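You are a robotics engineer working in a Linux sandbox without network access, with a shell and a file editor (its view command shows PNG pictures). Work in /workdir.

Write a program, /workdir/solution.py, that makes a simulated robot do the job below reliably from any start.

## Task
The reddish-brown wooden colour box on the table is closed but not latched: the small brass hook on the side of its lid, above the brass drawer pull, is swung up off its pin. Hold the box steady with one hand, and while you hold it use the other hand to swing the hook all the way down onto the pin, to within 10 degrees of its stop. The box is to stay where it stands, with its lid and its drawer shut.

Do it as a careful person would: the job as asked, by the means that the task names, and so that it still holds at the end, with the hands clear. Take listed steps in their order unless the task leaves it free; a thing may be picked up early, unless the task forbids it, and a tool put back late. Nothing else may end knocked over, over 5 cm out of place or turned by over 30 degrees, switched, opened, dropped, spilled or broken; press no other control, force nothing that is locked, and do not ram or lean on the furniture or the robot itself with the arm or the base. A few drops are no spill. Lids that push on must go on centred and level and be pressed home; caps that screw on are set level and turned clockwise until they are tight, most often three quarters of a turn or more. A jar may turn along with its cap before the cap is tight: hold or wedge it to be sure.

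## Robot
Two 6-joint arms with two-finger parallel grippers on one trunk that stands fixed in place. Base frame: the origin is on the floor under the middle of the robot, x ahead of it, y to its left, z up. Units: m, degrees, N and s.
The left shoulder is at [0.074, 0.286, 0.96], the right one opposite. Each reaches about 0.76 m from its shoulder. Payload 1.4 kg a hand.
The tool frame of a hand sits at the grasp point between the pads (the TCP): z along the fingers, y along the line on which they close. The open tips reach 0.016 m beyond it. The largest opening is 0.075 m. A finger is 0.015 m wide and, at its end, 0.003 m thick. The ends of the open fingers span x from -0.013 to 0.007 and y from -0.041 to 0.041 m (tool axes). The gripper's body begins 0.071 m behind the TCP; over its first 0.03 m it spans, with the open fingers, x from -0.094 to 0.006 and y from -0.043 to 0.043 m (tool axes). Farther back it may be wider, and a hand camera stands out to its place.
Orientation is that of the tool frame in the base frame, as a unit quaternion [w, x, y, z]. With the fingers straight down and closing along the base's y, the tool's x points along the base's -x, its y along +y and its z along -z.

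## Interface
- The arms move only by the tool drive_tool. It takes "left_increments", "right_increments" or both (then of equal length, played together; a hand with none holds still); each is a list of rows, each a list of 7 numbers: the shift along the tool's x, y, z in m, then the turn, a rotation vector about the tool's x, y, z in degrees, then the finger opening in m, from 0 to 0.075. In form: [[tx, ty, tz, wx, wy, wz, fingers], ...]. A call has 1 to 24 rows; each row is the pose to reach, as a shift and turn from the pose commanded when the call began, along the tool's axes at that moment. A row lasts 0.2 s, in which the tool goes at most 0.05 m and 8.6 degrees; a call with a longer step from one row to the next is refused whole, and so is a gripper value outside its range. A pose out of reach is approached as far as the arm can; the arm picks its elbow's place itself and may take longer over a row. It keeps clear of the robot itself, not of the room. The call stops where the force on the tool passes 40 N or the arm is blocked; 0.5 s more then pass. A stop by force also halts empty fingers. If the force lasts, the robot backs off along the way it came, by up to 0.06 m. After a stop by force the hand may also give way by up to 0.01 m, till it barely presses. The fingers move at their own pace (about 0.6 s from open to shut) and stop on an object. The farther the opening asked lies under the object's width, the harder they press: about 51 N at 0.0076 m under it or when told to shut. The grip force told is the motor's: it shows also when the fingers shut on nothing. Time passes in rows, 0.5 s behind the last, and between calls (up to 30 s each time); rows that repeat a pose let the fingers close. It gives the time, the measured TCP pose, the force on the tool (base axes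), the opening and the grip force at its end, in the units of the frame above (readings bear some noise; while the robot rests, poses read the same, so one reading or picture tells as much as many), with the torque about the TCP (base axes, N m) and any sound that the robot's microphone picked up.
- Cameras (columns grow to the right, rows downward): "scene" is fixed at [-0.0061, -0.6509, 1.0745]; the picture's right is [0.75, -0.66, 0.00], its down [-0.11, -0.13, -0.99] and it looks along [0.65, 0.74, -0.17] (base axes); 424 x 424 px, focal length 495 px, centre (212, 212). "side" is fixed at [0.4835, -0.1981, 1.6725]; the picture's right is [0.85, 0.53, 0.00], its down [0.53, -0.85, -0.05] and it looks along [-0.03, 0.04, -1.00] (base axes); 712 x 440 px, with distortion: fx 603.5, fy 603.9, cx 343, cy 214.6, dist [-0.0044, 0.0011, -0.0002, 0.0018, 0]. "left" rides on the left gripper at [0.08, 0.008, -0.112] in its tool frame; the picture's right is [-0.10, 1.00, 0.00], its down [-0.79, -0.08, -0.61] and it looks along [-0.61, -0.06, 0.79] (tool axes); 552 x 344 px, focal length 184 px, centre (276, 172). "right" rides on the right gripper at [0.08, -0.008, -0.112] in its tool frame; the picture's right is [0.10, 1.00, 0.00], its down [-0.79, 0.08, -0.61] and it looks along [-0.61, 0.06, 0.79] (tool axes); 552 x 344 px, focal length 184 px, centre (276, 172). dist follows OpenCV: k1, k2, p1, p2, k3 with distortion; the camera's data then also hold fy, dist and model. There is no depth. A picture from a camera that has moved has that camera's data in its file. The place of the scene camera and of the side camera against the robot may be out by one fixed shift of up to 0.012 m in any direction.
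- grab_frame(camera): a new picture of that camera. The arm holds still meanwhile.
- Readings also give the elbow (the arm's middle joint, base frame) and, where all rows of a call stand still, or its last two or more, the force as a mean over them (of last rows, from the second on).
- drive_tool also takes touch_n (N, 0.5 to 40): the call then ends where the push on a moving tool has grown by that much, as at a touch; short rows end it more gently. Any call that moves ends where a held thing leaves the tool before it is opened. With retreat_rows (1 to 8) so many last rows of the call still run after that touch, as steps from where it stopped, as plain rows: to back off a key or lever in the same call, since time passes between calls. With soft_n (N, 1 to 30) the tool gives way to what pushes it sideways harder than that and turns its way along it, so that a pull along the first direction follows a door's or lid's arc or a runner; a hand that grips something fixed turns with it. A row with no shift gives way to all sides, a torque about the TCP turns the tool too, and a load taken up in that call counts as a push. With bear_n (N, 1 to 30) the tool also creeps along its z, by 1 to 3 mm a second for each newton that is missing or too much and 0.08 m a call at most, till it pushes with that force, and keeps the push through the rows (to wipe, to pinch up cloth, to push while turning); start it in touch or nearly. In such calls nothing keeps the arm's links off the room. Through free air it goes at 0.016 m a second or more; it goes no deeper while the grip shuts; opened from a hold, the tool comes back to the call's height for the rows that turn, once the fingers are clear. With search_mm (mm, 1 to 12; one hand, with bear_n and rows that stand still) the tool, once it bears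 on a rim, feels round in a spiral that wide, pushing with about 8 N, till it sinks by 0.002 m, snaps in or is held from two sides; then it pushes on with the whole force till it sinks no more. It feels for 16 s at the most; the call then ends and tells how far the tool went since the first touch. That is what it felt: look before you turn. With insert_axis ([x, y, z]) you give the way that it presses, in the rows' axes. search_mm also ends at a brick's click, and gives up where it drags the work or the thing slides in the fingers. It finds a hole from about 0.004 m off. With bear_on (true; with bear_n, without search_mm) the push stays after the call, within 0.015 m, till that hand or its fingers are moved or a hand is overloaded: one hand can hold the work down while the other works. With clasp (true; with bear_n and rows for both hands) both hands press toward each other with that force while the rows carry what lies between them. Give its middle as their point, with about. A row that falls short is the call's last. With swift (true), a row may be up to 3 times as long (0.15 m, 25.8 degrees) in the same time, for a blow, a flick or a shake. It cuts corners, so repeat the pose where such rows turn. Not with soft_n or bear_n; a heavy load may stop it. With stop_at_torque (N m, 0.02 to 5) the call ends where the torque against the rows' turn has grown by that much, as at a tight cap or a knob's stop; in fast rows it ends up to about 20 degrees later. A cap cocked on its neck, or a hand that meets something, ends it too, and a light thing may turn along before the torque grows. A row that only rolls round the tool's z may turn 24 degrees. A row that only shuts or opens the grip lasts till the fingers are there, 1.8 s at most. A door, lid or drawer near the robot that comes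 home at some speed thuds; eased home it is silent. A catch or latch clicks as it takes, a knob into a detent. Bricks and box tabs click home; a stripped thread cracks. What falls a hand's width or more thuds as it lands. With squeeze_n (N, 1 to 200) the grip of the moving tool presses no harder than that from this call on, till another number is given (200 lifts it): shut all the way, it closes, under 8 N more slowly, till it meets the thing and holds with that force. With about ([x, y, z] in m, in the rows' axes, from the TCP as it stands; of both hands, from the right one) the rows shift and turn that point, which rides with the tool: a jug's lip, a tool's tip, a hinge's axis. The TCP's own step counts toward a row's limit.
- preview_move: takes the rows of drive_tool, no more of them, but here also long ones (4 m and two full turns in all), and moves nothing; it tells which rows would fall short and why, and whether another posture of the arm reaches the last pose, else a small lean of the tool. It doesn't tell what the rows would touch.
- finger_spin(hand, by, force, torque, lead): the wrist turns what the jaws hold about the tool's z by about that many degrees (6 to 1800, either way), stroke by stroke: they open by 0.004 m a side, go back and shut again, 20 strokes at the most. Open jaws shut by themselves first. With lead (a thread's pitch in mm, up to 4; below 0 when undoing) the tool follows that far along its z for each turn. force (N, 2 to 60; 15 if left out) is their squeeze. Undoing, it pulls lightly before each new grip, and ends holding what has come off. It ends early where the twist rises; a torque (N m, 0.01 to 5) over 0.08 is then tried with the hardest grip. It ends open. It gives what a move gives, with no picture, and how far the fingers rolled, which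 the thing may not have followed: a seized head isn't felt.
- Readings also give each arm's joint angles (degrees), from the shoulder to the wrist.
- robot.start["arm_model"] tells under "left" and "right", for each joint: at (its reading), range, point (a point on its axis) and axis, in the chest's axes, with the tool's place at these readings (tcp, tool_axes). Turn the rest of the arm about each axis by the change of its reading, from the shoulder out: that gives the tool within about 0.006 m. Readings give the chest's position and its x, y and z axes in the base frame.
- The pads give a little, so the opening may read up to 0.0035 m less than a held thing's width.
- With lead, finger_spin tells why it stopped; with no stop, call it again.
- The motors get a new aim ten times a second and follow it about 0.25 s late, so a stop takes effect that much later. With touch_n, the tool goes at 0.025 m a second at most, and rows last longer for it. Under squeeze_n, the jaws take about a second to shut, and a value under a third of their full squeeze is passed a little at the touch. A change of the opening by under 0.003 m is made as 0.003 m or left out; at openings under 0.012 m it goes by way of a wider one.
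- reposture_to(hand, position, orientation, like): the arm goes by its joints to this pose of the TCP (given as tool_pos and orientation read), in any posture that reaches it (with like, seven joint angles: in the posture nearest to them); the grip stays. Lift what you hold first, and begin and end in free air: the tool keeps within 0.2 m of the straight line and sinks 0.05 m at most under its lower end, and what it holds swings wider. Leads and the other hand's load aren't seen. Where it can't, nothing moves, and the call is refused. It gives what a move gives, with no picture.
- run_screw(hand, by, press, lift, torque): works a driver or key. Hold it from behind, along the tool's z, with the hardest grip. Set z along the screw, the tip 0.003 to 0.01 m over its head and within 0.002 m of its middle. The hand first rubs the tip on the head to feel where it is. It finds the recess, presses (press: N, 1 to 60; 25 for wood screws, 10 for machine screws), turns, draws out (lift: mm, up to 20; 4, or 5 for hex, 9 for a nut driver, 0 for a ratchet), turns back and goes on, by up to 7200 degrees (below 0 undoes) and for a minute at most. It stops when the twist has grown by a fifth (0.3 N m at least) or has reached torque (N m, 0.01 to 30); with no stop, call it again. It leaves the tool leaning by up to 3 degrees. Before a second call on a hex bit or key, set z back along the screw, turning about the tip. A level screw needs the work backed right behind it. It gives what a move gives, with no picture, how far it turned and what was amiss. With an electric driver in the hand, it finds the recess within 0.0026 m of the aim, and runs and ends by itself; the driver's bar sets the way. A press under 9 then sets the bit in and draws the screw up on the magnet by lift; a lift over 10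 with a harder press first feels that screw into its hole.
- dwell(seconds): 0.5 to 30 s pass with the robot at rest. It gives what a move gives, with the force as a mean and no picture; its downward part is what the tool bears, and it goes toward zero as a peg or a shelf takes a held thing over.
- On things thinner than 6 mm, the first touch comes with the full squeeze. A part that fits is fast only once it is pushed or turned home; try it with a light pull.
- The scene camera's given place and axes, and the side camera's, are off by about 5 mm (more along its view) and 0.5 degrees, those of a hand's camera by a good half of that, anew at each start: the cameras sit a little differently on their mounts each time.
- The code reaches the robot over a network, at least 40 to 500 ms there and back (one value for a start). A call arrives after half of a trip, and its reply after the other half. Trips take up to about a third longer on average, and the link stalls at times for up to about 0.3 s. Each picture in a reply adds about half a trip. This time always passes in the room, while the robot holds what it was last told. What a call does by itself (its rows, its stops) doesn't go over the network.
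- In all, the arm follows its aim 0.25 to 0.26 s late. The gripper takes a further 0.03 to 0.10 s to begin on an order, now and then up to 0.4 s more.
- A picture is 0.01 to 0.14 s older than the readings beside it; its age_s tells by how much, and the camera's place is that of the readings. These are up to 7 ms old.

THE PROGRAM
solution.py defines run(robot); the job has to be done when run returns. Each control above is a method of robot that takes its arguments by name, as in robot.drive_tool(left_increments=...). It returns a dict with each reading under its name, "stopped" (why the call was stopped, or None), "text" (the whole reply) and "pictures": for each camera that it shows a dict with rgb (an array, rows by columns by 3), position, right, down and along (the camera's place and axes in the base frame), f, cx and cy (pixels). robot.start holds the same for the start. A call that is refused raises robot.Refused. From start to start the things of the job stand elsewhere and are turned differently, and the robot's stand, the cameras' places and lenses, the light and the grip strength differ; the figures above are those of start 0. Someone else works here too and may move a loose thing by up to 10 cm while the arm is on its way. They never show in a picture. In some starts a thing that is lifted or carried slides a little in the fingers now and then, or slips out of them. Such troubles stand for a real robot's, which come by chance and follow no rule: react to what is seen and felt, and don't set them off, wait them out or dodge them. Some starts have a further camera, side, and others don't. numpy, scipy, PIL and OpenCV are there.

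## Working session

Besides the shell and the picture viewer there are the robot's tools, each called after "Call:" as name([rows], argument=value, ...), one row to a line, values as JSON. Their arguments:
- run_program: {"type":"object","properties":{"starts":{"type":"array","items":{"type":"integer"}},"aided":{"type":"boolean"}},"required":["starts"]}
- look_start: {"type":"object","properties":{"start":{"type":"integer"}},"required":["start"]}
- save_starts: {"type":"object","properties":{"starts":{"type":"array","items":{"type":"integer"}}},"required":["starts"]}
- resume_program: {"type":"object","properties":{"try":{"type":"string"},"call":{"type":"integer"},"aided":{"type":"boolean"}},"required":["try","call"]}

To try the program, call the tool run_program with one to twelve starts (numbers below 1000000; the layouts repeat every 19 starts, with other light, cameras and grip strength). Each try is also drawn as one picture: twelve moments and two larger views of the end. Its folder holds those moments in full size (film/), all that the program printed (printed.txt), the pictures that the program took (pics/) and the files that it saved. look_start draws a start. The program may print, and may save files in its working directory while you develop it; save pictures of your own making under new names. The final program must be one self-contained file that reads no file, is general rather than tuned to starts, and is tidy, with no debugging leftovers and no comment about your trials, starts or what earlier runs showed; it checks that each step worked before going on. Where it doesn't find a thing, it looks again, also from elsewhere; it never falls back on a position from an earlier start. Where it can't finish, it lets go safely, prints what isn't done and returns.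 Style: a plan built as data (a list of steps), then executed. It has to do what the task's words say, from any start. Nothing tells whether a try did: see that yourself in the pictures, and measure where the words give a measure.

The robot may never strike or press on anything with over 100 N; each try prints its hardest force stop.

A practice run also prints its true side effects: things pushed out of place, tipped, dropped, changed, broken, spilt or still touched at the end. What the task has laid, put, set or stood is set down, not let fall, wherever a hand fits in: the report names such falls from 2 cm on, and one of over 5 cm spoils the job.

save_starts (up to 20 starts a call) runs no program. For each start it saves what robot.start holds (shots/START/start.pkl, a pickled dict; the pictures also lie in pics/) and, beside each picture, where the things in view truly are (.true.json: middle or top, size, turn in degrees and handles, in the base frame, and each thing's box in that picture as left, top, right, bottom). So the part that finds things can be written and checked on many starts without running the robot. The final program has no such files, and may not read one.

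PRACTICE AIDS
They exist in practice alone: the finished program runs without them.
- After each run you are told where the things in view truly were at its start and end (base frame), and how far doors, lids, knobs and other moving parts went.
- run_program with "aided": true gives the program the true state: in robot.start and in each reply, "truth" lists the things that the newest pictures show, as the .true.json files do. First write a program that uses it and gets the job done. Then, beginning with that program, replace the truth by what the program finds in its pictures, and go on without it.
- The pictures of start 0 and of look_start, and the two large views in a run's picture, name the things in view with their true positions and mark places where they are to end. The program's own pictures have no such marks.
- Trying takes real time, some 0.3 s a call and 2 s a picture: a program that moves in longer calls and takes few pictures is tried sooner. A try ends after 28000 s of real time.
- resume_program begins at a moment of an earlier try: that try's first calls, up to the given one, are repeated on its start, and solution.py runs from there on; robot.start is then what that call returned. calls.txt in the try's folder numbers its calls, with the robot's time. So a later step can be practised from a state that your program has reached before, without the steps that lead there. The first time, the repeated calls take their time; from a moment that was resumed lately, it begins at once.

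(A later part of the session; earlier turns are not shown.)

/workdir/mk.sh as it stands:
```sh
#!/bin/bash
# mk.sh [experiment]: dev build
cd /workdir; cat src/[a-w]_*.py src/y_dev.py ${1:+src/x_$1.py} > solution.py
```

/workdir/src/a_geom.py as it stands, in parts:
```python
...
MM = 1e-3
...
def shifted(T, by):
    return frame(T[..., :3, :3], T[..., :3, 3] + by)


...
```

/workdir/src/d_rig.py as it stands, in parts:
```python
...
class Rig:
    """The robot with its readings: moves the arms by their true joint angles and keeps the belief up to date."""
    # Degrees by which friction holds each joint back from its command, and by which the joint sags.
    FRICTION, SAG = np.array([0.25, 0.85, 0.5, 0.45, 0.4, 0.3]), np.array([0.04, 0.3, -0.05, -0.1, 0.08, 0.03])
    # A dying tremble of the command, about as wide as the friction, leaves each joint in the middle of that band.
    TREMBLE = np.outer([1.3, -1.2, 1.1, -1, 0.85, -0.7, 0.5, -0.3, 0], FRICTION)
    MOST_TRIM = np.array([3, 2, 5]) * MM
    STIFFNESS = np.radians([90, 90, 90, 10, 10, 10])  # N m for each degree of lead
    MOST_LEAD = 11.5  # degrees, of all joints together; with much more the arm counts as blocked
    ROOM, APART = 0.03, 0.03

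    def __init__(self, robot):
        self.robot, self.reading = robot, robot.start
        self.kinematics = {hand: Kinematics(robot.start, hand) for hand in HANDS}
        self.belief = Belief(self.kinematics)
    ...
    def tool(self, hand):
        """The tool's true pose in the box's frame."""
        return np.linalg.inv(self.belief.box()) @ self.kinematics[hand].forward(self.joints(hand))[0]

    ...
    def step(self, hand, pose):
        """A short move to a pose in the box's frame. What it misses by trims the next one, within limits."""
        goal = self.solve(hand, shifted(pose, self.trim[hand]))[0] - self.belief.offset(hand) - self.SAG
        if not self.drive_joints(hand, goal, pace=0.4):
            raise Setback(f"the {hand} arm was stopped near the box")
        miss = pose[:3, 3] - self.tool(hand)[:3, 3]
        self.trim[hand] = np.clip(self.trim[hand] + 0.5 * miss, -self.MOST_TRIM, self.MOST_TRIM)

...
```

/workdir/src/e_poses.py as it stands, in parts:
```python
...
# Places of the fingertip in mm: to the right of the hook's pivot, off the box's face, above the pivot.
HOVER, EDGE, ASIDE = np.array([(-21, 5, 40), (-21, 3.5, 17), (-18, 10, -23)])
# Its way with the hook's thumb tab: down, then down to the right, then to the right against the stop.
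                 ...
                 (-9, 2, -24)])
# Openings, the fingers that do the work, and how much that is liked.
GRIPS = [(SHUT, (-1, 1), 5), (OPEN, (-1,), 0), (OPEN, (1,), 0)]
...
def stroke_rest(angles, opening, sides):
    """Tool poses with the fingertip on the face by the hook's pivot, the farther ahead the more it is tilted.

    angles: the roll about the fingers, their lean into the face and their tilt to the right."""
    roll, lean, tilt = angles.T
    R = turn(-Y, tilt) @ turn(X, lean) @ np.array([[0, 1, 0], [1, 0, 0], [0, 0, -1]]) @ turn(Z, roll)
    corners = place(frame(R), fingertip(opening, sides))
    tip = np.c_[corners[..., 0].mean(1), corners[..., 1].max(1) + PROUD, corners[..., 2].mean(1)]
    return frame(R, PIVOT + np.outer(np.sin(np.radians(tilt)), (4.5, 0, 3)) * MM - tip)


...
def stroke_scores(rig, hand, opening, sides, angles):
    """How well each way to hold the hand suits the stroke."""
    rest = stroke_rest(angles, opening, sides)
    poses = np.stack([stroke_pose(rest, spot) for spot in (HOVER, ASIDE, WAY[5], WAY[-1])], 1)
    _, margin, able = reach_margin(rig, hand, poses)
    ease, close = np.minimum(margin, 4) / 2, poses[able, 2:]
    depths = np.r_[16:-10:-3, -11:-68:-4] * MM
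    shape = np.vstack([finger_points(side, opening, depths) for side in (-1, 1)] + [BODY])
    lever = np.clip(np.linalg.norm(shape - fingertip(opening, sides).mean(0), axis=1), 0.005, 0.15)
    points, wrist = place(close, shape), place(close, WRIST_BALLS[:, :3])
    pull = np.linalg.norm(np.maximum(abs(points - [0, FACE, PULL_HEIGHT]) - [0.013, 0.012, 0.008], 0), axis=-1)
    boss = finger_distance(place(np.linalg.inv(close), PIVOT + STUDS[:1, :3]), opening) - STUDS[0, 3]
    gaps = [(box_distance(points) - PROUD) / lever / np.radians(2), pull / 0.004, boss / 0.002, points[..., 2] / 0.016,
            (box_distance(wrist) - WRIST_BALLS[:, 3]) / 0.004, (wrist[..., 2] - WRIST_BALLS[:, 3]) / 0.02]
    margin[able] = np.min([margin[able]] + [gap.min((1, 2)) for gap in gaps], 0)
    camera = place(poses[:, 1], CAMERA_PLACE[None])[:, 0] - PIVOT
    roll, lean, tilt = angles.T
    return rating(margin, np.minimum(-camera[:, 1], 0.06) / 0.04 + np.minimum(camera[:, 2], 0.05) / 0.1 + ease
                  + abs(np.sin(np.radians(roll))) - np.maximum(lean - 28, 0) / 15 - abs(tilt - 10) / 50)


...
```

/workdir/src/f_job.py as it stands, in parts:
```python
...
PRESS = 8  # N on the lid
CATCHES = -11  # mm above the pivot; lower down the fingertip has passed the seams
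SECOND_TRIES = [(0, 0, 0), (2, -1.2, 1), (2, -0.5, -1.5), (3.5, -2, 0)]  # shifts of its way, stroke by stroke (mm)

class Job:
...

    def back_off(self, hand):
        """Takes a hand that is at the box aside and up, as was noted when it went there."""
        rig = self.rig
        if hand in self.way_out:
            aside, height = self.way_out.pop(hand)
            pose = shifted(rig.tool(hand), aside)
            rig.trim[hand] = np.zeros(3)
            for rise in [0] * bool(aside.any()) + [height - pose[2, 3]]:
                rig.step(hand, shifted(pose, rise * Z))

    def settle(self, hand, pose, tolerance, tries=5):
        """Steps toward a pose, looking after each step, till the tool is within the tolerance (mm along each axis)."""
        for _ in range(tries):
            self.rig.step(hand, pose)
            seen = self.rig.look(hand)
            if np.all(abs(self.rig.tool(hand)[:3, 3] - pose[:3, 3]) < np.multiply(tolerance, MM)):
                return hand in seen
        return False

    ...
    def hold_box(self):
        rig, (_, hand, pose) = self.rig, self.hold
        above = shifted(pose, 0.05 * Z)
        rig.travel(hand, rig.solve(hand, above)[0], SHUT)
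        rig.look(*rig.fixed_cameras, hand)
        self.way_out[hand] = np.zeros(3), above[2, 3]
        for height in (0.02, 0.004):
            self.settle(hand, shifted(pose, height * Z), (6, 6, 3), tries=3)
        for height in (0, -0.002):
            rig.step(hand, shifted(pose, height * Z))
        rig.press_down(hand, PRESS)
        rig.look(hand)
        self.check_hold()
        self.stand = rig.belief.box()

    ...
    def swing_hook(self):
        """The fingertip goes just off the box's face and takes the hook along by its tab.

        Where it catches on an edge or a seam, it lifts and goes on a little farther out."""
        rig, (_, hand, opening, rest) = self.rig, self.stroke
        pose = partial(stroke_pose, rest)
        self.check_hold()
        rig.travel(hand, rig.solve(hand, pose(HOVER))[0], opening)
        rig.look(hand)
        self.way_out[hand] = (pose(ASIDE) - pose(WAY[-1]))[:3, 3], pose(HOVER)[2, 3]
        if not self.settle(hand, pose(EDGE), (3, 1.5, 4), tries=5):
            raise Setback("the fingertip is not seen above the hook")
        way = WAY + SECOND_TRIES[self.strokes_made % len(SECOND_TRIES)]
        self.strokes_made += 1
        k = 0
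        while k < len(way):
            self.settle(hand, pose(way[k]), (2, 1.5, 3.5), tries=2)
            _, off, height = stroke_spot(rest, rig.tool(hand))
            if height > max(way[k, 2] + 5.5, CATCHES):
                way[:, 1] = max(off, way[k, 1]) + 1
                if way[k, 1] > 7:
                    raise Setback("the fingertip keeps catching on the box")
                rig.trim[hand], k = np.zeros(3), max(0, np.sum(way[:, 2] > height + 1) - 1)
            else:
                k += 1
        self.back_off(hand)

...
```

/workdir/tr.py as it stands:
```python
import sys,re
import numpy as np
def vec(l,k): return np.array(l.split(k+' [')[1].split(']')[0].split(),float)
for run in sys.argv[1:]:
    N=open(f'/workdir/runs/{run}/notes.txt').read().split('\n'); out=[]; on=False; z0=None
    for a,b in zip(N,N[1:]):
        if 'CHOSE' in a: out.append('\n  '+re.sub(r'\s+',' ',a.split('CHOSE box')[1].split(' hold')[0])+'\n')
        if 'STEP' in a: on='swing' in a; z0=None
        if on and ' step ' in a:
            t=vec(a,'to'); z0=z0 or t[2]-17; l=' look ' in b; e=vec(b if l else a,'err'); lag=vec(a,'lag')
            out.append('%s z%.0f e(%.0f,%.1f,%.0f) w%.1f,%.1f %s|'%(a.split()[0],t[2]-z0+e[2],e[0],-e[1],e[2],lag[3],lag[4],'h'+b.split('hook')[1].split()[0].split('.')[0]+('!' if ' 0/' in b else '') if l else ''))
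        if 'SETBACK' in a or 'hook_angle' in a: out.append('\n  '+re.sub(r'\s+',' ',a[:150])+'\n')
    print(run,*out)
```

```bash
cd /workdir; python3 - <<'E'
s=open('src/e_poses.py').read()
a=s.index("HOVER, EDGE, ASIDE ="); b=s.index("# Openings, the fingers")
s=s[:a]+'''HOVER, EDGE, KNEE, ASIDE = np.array([(-21, 5, 40), (-21, 4, 17), (-21, 2, -10), (-21, 11, -22)])
# Its way with the hook's thumb tab: down past the lid's edge, then down to the right and against the stop.
WAY = np.vstack([(-21, 3, 10), np.linspace((-21, 2, 6), KNEE, 5), np.linspace(KNEE, (-14, 2, -21.5), 4)[1:],
                 (-11, 2, -24)])
'''+s[b:]
s=s.replace("(4.5, 0, 3)","(5.5, 0, 3)").replace("(HOVER, ASIDE, WAY[5], WAY[-1])","(HOVER, ASIDE, KNEE, WAY[-1])")
open('src/e_poses.py','w').write(s)
s=open('src/d_rig.py').read()
s=s.replace("MOST_TRIM = np.array([3, 2, 5]) * MM","MOST_TRIM = np.array([2, 2, 4]) * MM").replace("self.trim[hand] + 0.5 * miss","self.trim[hand] + 0.4 * miss")
open('src/d_rig.py','w').write(s)
s=open('src/f_job.py').read()
a=s.index("    def back_off"); b=s.index("    def settle")
s=s[:a]+'''    def back_off(self, hand):
        """Takes a hand that is at the box out and up, by the shifts and to the height noted when it went there."""
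        rig = self.rig
        if hand in self.way_out:
            shifts, height = self.way_out.pop(hand)
            pose, rig.trim[hand] = rig.tool(hand), np.zeros(3)
            for shift in shifts:
                pose = shifted(pose, shift)
                rig.step(hand, pose)
            rig.step(hand, shifted(pose, (height - pose[2, 3]) * Z))

'''+s[b:]
s=s.replace("self.way_out[hand] = np.zeros(3), above[2, 3]","self.way_out[hand] = [], above[2, 3]")
s=s.replace("self.way_out[hand] = (pose(ASIDE) - pose(WAY[-1]))[:3, 3], pose(HOVER)[2, 3]","self.way_out[hand] = RELEASE, pose(HOVER)[2, 3]")
s=s.replace("CATCHES = -11 ","RELEASE = np.array([(0, -6, 0), (-10, -3, 2)]) * MM  # off the hook: out first, so as not to drag it back\nCATCHES = -11 ")
s=s.replace('''            if height > max(way[k, 2] + 5.5, CATCHES):
                way[:, 1] = max(off, way[k, 1]) + 1
''','''            if height > max(way[k, 2] + 5.5, CATCHES) and off < way[k, 1] + 1:
                way[:, 1] += 1.2
''')
s=s.replace("SECOND_TRIES = [(0, 0, 0), (2, -1.2, 1), (2, -0.5, -1.5), (3.5, -2, 0)]","SECOND_TRIES = [(0, 0, 0), (2, -1, 0), (2, -0.5, -2), (3.5, -1.5, 2)]")
open('src/f_job.py','w').write(s)
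E
./mk.sh
```

```text
(no output)
```

Call:
run_program(starts=[7,11,26,30,22], aided=true)

```text
start 7: the program ran to its end; ended at 218 s after 89 calls; force stops 0; side effects: none; picture: runs/018_start7/film.png
truly, at the start (base frame, m): mahogany colour box middle [0.646, -0.045, 0.789], turned 56.0 degrees; brass hook middle [0.705, -0.092, 0.825], turned to 80.0 degrees (shut 0.0, open 80.0); colour box lid middle [0.644, -0.044, 0.832], turned to -0.0 degrees (shut 0.0, open 100.0); colour box drawer middle [0.659, -0.054, 0.771], slid to 0.0 (shut 0.0, open 0.11)
truly, at the end (base frame, m): mahogany colour box middle [0.646, -0.045, 0.789], turned 56.0 degrees; brass hook middle [0.712, -0.081, 0.812], turned to -0.0 degrees (shut 0.0, open 80.0); colour box lid middle [0.644, -0.044, 0.832], turned to -0.0 degrees (shut 0.0, open 100.0); colour box drawer middle [0.659, -0.054, 0.771], slid to 0.0 (shut 0.0, open 0.11)
truly, parts that move: brass hook turns from 0 (shut) to 80 (open) degrees: 80 at the start, -0 to 80 on the way, -0 at the end; colour box lid turns from 0 (shut) to 100 (open) degrees: -0 at the start, -0 to -0 on the way, -0 at the end; colour box drawer slides from 0 (shut) to 110 (open) mm: 0 at the start, 0 to 0 on the way, 0 at the end; brass drawer pull turns from 0 (shut) to 85 (open) degrees: 0.1 at the start, 0.1 to 1.5 on the way, 1.5 at the end; supply drawer slides from 0 (shut) to 320 (open) mm: 0 at the start, 0 to 0 on the way, 0 at the end; left ribbon tab turns from 0 (shut) to 50 (open) degrees: -0 at the start, -0 to -0 on the way, -0 at the end
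Done: the hook is seen 1 degrees from its stop.

start 11: the program ran to its end; ended at 198 s after 95 calls; force stops 0; side effects: none; picture: runs/018_start11/film.png
truly, at the start (base frame, m): mahogany colour box middle [0.54, -0.087, 0.789], turned 80.0 degrees; brass hook middle [0.613, -0.104, 0.825], turned to 80.0 degrees (shut 0.0, open 80.0); colour box lid middle [0.538, -0.086, 0.832], turned to -0.0 degrees (shut 0.0, open 100.0); colour box drawer middle [0.556, -0.089, 0.771], slid to 0.0 (shut 0.0, open 0.11); brass drawer pull middle [0.618, -0.101, 0.779], turned to 0.1 degrees (shut 0.0, open 85.0)
truly, at the end (base frame, m): mahogany colour box middle [0.54, -0.086, 0.789], turned 80.0 degrees; brass hook middle [0.615, -0.092, 0.812], turned to 1.1 degrees (shut 0.0, open 80.0); colour box lid middle [0.538, -0.086, 0.832], turned to -0.0 degrees (shut 0.0, open 100.0); colour box drawer middle [0.556, -0.089, 0.771], slid to 0.0 (shut 0.0, open 0.11); brass drawer pull middle [0.618, -0.101, 0.779], turned to 1.4 degrees (shut 0.0, open 85.0)
truly, parts that move: brass hook turns from 0 (shut) to 80 (open) degrees: 80 at the start, -0 to 80 on the way, 1.1 at the end; colour box lid turns from 0 (shut) to 100 (open) degrees: -0 at the start, -0 to -0 on the way, -0 at the end; colour box drawer slides from 0 (shut) to 110 (open) mm: 0 at the start, 0 to 0 on the way, 0 at the end; brass drawer pull turns from 0 (shut) to 85 (open) degrees: 0.1 at the start, 0.1 to 1.4 on the way, 1.4 at the end; supply drawer slides from 0 (shut) to 320 (open) mm: 0 at the start, 0 to 0 on the way, 0 at the end; right ribbon tab turns from 0 (shut) to 50 (open) degrees: -1 at the start, -1 to -1 on the way, -1 at the end
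Done: the hook is seen 3 degrees from its stop.

start 26: the program ran to its end; ended at 191 s after 93 calls; force stops 0; side effects: none; picture: runs/018_start26/film.png
truly, at the start (base frame, m): mahogany colour box middle [0.646, -0.045, 0.789], turned 56.0 degrees; brass hook middle [0.705, -0.092, 0.825], turned to 80.0 degrees (shut 0.0, open 80.0); colour box lid middle [0.644, -0.044, 0.832], turned to -0.0 degrees (shut 0.0, open 100.0)
truly, at the end (base frame, m): mahogany colour box middle [0.646, -0.045, 0.789], turned 56.0 degrees; brass hook middle [0.712, -0.081, 0.812], turned to 0.0 degrees (shut 0.0, open 80.0); colour box lid middle [0.644, -0.044, 0.832], turned to -0.0 degrees (shut 0.0, open 100.0)
truly, parts that move: brass hook turns from 0 (shut) to 80 (open) degrees: 80 at the start, -0 to 80 on the way, 0 at the end; colour box lid turns from 0 (shut) to 100 (open) degrees: -0 at the start, -0 to -0 on the way, -0 at the end; colour box drawer slides from 0 (shut) to 110 (open) mm: 0 at the start, 0 to 0 on the way, 0 at the end; brass drawer pull turns from 0 (shut) to 85 (open) degrees: 0.1 at the start, 0.1 to 1.3 on the way, 1.3 at the end; supply drawer slides from 0 (shut) to 320 (open) mm: 0 at the start, 0 to 0 on the way, 0 at the end; left ribbon tab turns from 0 (shut) to 50 (open) degrees: -0 at the start, -0 to -0 on the way, -0 at the end; right ribbon tab turns from 0 (shut) to 50 (open) degrees: -1 at the start, -1 to -1 on the way, -1 at the end
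Done: the hook is seen 0 degrees from its stop.

start 30: the program ran to its end; ended at 208 s after 96 calls; force stops 0; side effects: none; picture: runs/018_start30/film.png
truly, at the start (base frame, m): mahogany colour box middle [0.54, -0.087, 0.789], turned 80.0 degrees; brass hook middle [0.613, -0.104, 0.825], turned to 80.0 degrees (shut 0.0, open 80.0); colour box lid middle [0.538, -0.086, 0.832], turned to -0.0 degrees (shut 0.0, open 100.0); colour box drawer middle [0.556, -0.089, 0.771], slid to 0.0 (shut 0.0, open 0.11); brass drawer pull middle [0.618, -0.101, 0.779], turned to 0.1 degrees (shut 0.0, open 85.0)
truly, at the end (base frame, m): mahogany colour box middle [0.54, -0.086, 0.789], turned 80.0 degrees; brass hook middle [0.615, -0.092, 0.812], turned to -0.0 degrees (shut 0.0, open 80.0); colour box lid middle [0.538, -0.086, 0.832], turned to -0.0 degrees (shut 0.0, open 100.0); colour box drawer middle [0.556, -0.089, 0.771], slid to 0.0 (shut 0.0, open 0.11); brass drawer pull middle [0.618, -0.101, 0.779], turned to 1.5 degrees (shut 0.0, open 85.0)
truly, parts that move: brass hook turns from 0 (shut) to 80 (open) degrees: 80 at the start, -0 to 80 on the way, -0 at the end; colour box lid turns from 0 (shut) to 100 (open) degrees: -0 at the start, -0 to -0 on the way, -0 at the end; colour box drawer slides from 0 (shut) to 110 (open) mm: 0 at the start, 0 to 0 on the way, 0 at the end; brass drawer pull turns from 0 (shut) to 85 (open) degrees: 0.1 at the start, 0.1 to 1.5 on the way, 1.5 at the end; left ribbon tab turns from 0 (shut) to 50 (open) degrees: -0 at the start, -0 to -0 on the way, -0 at the end; right ribbon tab turns from 0 (shut) to 50 (open) degrees: -1 at the start, -1 to -1 on the way, -1 at the end
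Done: the hook is seen 4 degrees from its stop.

start 22: the program ran to its end; ended at 196 s after 91 calls; force stops 0; side effects: none; picture: runs/018_start22/film.png
truly, at the start (base frame, m): mahogany colour box middle [0.653, 0.054, 0.789], turned 29.0 degrees; brass hook middle [0.686, -0.014, 0.825], turned to 80.0 degrees (shut 0.0, open 80.0); colour box lid middle [0.652, 0.056, 0.832], turned to -0.0 degrees (shut 0.0, open 100.0); colour box drawer middle [0.661, 0.04, 0.771], slid to 0.0 (shut 0.0, open 0.11); brass drawer pull middle [0.692, -0.015, 0.779], turned to 0.1 degrees (shut 0.0, open 85.0)
truly, at the end (base frame, m): mahogany colour box middle [0.653, 0.054, 0.789], turned 30.0 degrees; brass hook middle [0.697, -0.007, 0.812], turned to -0.0 degrees (shut 0.0, open 80.0); colour box lid middle [0.652, 0.056, 0.832], turned to -0.0 degrees (shut 0.0, open 100.0); colour box drawer middle [0.661, 0.04, 0.771], slid to 0.0 (shut 0.0, open 0.11); brass drawer pull middle [0.692, -0.015, 0.779], turned to 1.4 degrees (shut 0.0, open 85.0)
truly, parts that move: brass hook turns from 0 (shut) to 80 (open) degrees: 80 at the start, -0 to 80 on the way, -0 at the end; colour box lid turns from 0 (shut) to 100 (open) degrees: -0 at the start, -0 to -0 on the way, -0 at the end; colour box drawer slides from 0 (shut) to 110 (open) mm: 0 at the start, 0 to 0 on the way, 0 at the end; brass drawer pull turns from 0 (shut) to 85 (open) degrees: 0.1 at the start, 0.1 to 1.4 on the way, 1.4 at the end; supply drawer slides from 0 (shut) to 320 (open) mm: 0 at the start, 0 to 0 on the way, 0 at the end; right ribbon tab turns from 0 (shut) to 50 (open) degrees: -1 at the start, -1 to -1 on the way, -1 at the end; left ribbon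 tab turns from 0 (shut) to 50 (open) degrees: -0 at the start, -0 to -0 on the way, -0 at the end
Done: the hook is seen 4 degrees from its stop.
```

```bash
cd /workdir; python3 tr.py $(ls runs | grep ^018)
```

```text
018_start11 
   [542.5 -90. 759.8 79.7] right open 24+26 [-54. 2. 66.]
 
  [46] hook_angle 82 0.23
 [51] z15 e(0,0.5,-2) w0.9,-0.3 h79| [53] z13 e(-0,0.8,3) w-0.4,0.0 h79| [55] z4 e(-0,0.3,-2) w0.3,-0.2 h79| [57] z7 e(0,1.8,5) w0.4,0.1 h67| [59] z1 e(-0,-0.5,-1) w-0.0,-0.1 h59| [61] z-3 e(-0,-1.3,-1) w0.0,-0.0 h55| [63] z-2 e(1,2.5,4) w-0.5,-0.1 h51| [65] z-9 e(0,-1.7,-3) w-0.5,0.2 h38| [67] z-11 e(-1,-1.3,-1) w0.6,-0.1 h29| [69] z-15 e(-0,-0.1,-2) w0.9,0.0 h17| [71] z-13 e(-0,3.2,5) w0.1,-0.1 h7| [73] z-22 e(-0,-2.0,-4) w-0.2,-0.1 h5| [75] z-20 e(-1,0.6,2) w0.1,0.0 h1| [77] z-20 e(-2,3.3,4) w0.1,-0.1 h-0| [79] z-24 e(0,3.4,-0) w1.1,-0.3 h0| [81] z-23 e(-0,1.0,1) w0.6,-0.2 | [82] z-26 e(-2,0.3,-4) w-0.9,-0.1 | [83] z38 e(-3,-1.7,-2) w0.1,-0.0 | 
  [86] hook_angle 3 0.2

018_start22 
   [664. 65.9 762.9 30.1] right shut 35+26 [ 3. 6. 65.]
 
  [43] hook_angle 79 0.2
 [48] z20 e(-1,-0.1,3) w0.2,-0.0 h79| [50] z9 e(-3,0.2,-1) w0.9,-0.2 h79| [52] z10 e(1,0.8,0) w0.1,0.1 h79| [54] z6 e(0,0.2,0) w0.5,-0.3 h79| [56] z3 e(1,1.3,1) w0.2,0.1 h73| [58] z-4 e(1,-0.9,-2) w-0.1,-0.2 h55| [60] z-8 e(-0,-0.8,-2) w0.3,-0.1 h47| [62] z-7 e(0,-0.3,3) w0.4,-0.0 h34| [64] z-15 e(-0,-1.5,-1) w-0.0,-0.1 h29| [66] z-16 e(-2,0.4,-2) w0.7,0.1 h26| [68] z-14 e(0,-1.0,4) w0.3,-0.2 h22| [70] z-22 e(0,1.8,-1) w0.1,-0.1 h-0| [72] z-25 e(-2,-0.1,-4) w0.4,-0.1 h-0| [74] z-20 e(1,1.7,4) w1.1,-0.2 h-0| [76] z-19 e(1,0.7,4) w0.0,0.5 h-0| [78] z-18 e(-1,0.1,1) w0.9,-0.1 | [79] z-20 e(-1,0.4,-3) w-0.1,-0.1 | [80] z41 e(-0,0.3,1) w0.3,-0.1 | 
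  [83] hook_angle 4 0.23

018_start26 
   [646.3 -48.1 761. 55.7] right open 22+25 [-53. 1. 66.]
 
  [42] hook_angle 83 0.24
 [47] z15 e(-2,-0.2,-2) w-0.3,-0.2 h79| [49] z7 e(-1,0.5,-3) w0.4,0.0 h79| [51] z2 e(-1,1.0,-4) w0.3,-0.1 h66| [53] z6 e(-0,-1.8,0) w0.3,-0.0 h66| [55] z3 e(1,-0.8,1) w1.1,-0.0 h66| [57] z-2 e(1,-1.6,0) w0.7,-0.0 h59| [59] z1 e(-0,2.8,3) w-0.1,-0.1 h59| [61] z-3 e(0,0.8,3) w-0.0,0.1 h52| [63] z-7 e(1,-0.2,3) w0.1,0.1 h44| [65] z-11 e(1,0.5,2) w0.0,-0.1 h38| [67] z-16 e(3,0.5,2) w0.6,-0.2 h25| [69] z-18 e(-1,-2.3,-1) w0.1,0.1 h12| [71] z-18 e(0,2.8,4) w0.1,-0.3 h5| [73] z-24 e(-0,-0.3,-2) w1.5,0.0 h-0| [75] z-23 e(-3,1.2,1) w-0.2,-0.0 h-0| [77] z-22 e(-1,2.3,2) w0.5,-0.2 h0| [79] z-23 e(-0,0.9,-1) w-0.3,0.1 | [80] z-21 e(0,-0.9,-1) w0.2,-0.1 | [81] z45 e(-0,0.2,5) w-0.8,0.2 | 
  [84] hook_angle -2 0.2

018_start30 
   [541. -86.1 762.4 79.7] right open 24+26 [-54. 2. 66.]
 
  [40] hook_angle 81 0.23
 [45] z12 e(1,-2.7,-5) w-0.8,-0.1 h79| [47] z19 e(1,-1.4,2) w0.7,-0.1 h79| [49] z14 e(-0,-0.7,4) w-0.0,-0.1 h79| [51] z10 e(0,0.6,-0) w1.0,-0.2 h79| [53] z6 e(-1,1.0,-0) w0.1,-0.2 h79| [55] z5 e(-0,0.6,3) w-0.8,0.1 h69| [57] z-6 e(1,0.6,-4) w0.2,-0.0 h49| [59] z0 e(2,-0.6,2) w-0.1,-0.2 h46| [61] z-2 e(-0,0.8,4) w0.4,-0.1 h46| [63] z-6 e(-0,1.8,-0) w0.2,-0.1 h46| [65] z-15 e(-2,-1.2,-5) w1.1,-0.1 h36| [67] z-10 e(-1,1.6,-0) w0.5,-0.2 h36| [69] z-15 e(0,-2.6,-1) w0.3,-0.1 h30| [71] z-7 e(1,1.0,7) w-1.0,-0.0 h30| [73] z-19 e(-1,0.3,-1) w-0.1,0.0 h15| [75] z-23 e(-2,-0.6,-2) w0.4,-0.1 h9| [77] z-25 e(-1,0.6,-3) w0.1,0.1 h5| [79] z-20 e(-1,2.3,4) w-0.1,0.0 h-0| [81] z-24 e(-1,0.0,-0) w0.1,-0.1 h0| [83] z-23 e(0,-0.7,1) w0.7,-0.2 | [84] z-22 e(0,-0.1,0) w-0.1,-0.1 | [85] z42 e(-0,1.8,2) w-0.6,-0.1 | 
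  [87] hook_angle 4 0.19

018_start7 
   [646.2 -48. 762.4 55.3] right open 22+25 [-54. 1. 66.]
 
  [42] hook_angle 80 0.22
 [47] z22 e(-1,0.6,5) w-0.3,-0.1 h79| [49] z21 e(1,0.5,4) w-0.1,-0.2 h79| [51] z7 e(0,-0.6,-3) w0.3,0.1 h70| [53] z5 e(-0,-0.1,-1) w-0.1,0.2 h68| [55] z1 e(-2,2.1,-1) w0.3,-0.3 h62| [57] z1 e(-0,0.2,-1) w0.4,-0.2 h62| [59] z-2 e(-0,-0.9,0) w-0.0,-0.2 h58| [61] z-3 e(0,0.4,3) w-0.5,0.1 h53| [63] z-13 e(-1,-0.4,-3) w0.4,-0.1 h33| [65] z-12 e(0,1.3,2) w-0.2,-0.2 h28| [67] z-17 e(1,2.0,1) w0.5,-0.1 h23| [69] z-19 e(0,-2.7,-1) w-0.2,0.0 h9| [71] z-24 e(-1,-0.9,-2) w0.3,-0.2 h5| [73] z-22 e(-1,-0.7,2) w0.5,-0.2 h-0| [75] z-18 e(1,0.6,4) w0.0,-0.0 | [76] z-21 e(-0,0.3,-1) w-0.1,0.1 | [77] z41 e(-1,-0.1,1) w-0.1,0.1 | 
  [80] hook_angle 1 0.26
```

```bash
cd /workdir; ls; ls src; wc -l src/*; cat mk.sh
```

```text
__pycache__
ba0.py
contact.pkl
dbg
ex.py
feas.py
feas2.py
grid.py
kin.py
lib.py
m2.py
mk.sh
montage.py
old
pics
plot.py
runs
sc.py
shots
sm.py
solution.py
src
start0
t1.py
t10.py
t11.py
t12.py
t13.py
t14.py
t15.py
t16.py
t17.py
t18.py
t19.py
t2.py
t20.py
t21.py
t22.py
t23.py
t24.py
t25.py
t26.py
t27.py
t28.py
t29.py
t3.py
t30.py
t31.py
t32.py
t33.py
t34.py
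t35.py
t36.py
t37.py
t4.py
t5.py
t6.py
t7.py
t8.py
t9.py
tr.py
truth.pkl
up.py
z.py
a_geom.py
b_view.py
c_belief.py
d_rig.py
e_poses.py
f_job.py
g_plan.py
x_base.py
x_collect.py
x_dith.py
x_id.py
x_ik.py
x_press.py
x_seq.py
y_dev.py
  199 src/a_geom.py
  185 src/b_view.py
  171 src/c_belief.py
  226 src/d_rig.py
  158 src/e_poses.py
  183 src/f_job.py
   41 src/g_plan.py
   49 src/x_base.py
   79 src/x_collect.py
   17 src/x_dith.py
   21 src/x_id.py
   13 src/x_ik.py
   19 src/x_press.py
    9 src/x_seq.py
   67 src/y_dev.py
 1437 total
#!/bin/bash
# mk.sh [experiment]: dev build
cd /workdir; cat src/[a-w]_*.py src/y_dev.py ${1:+src/x_$1.py} > solution.py
```

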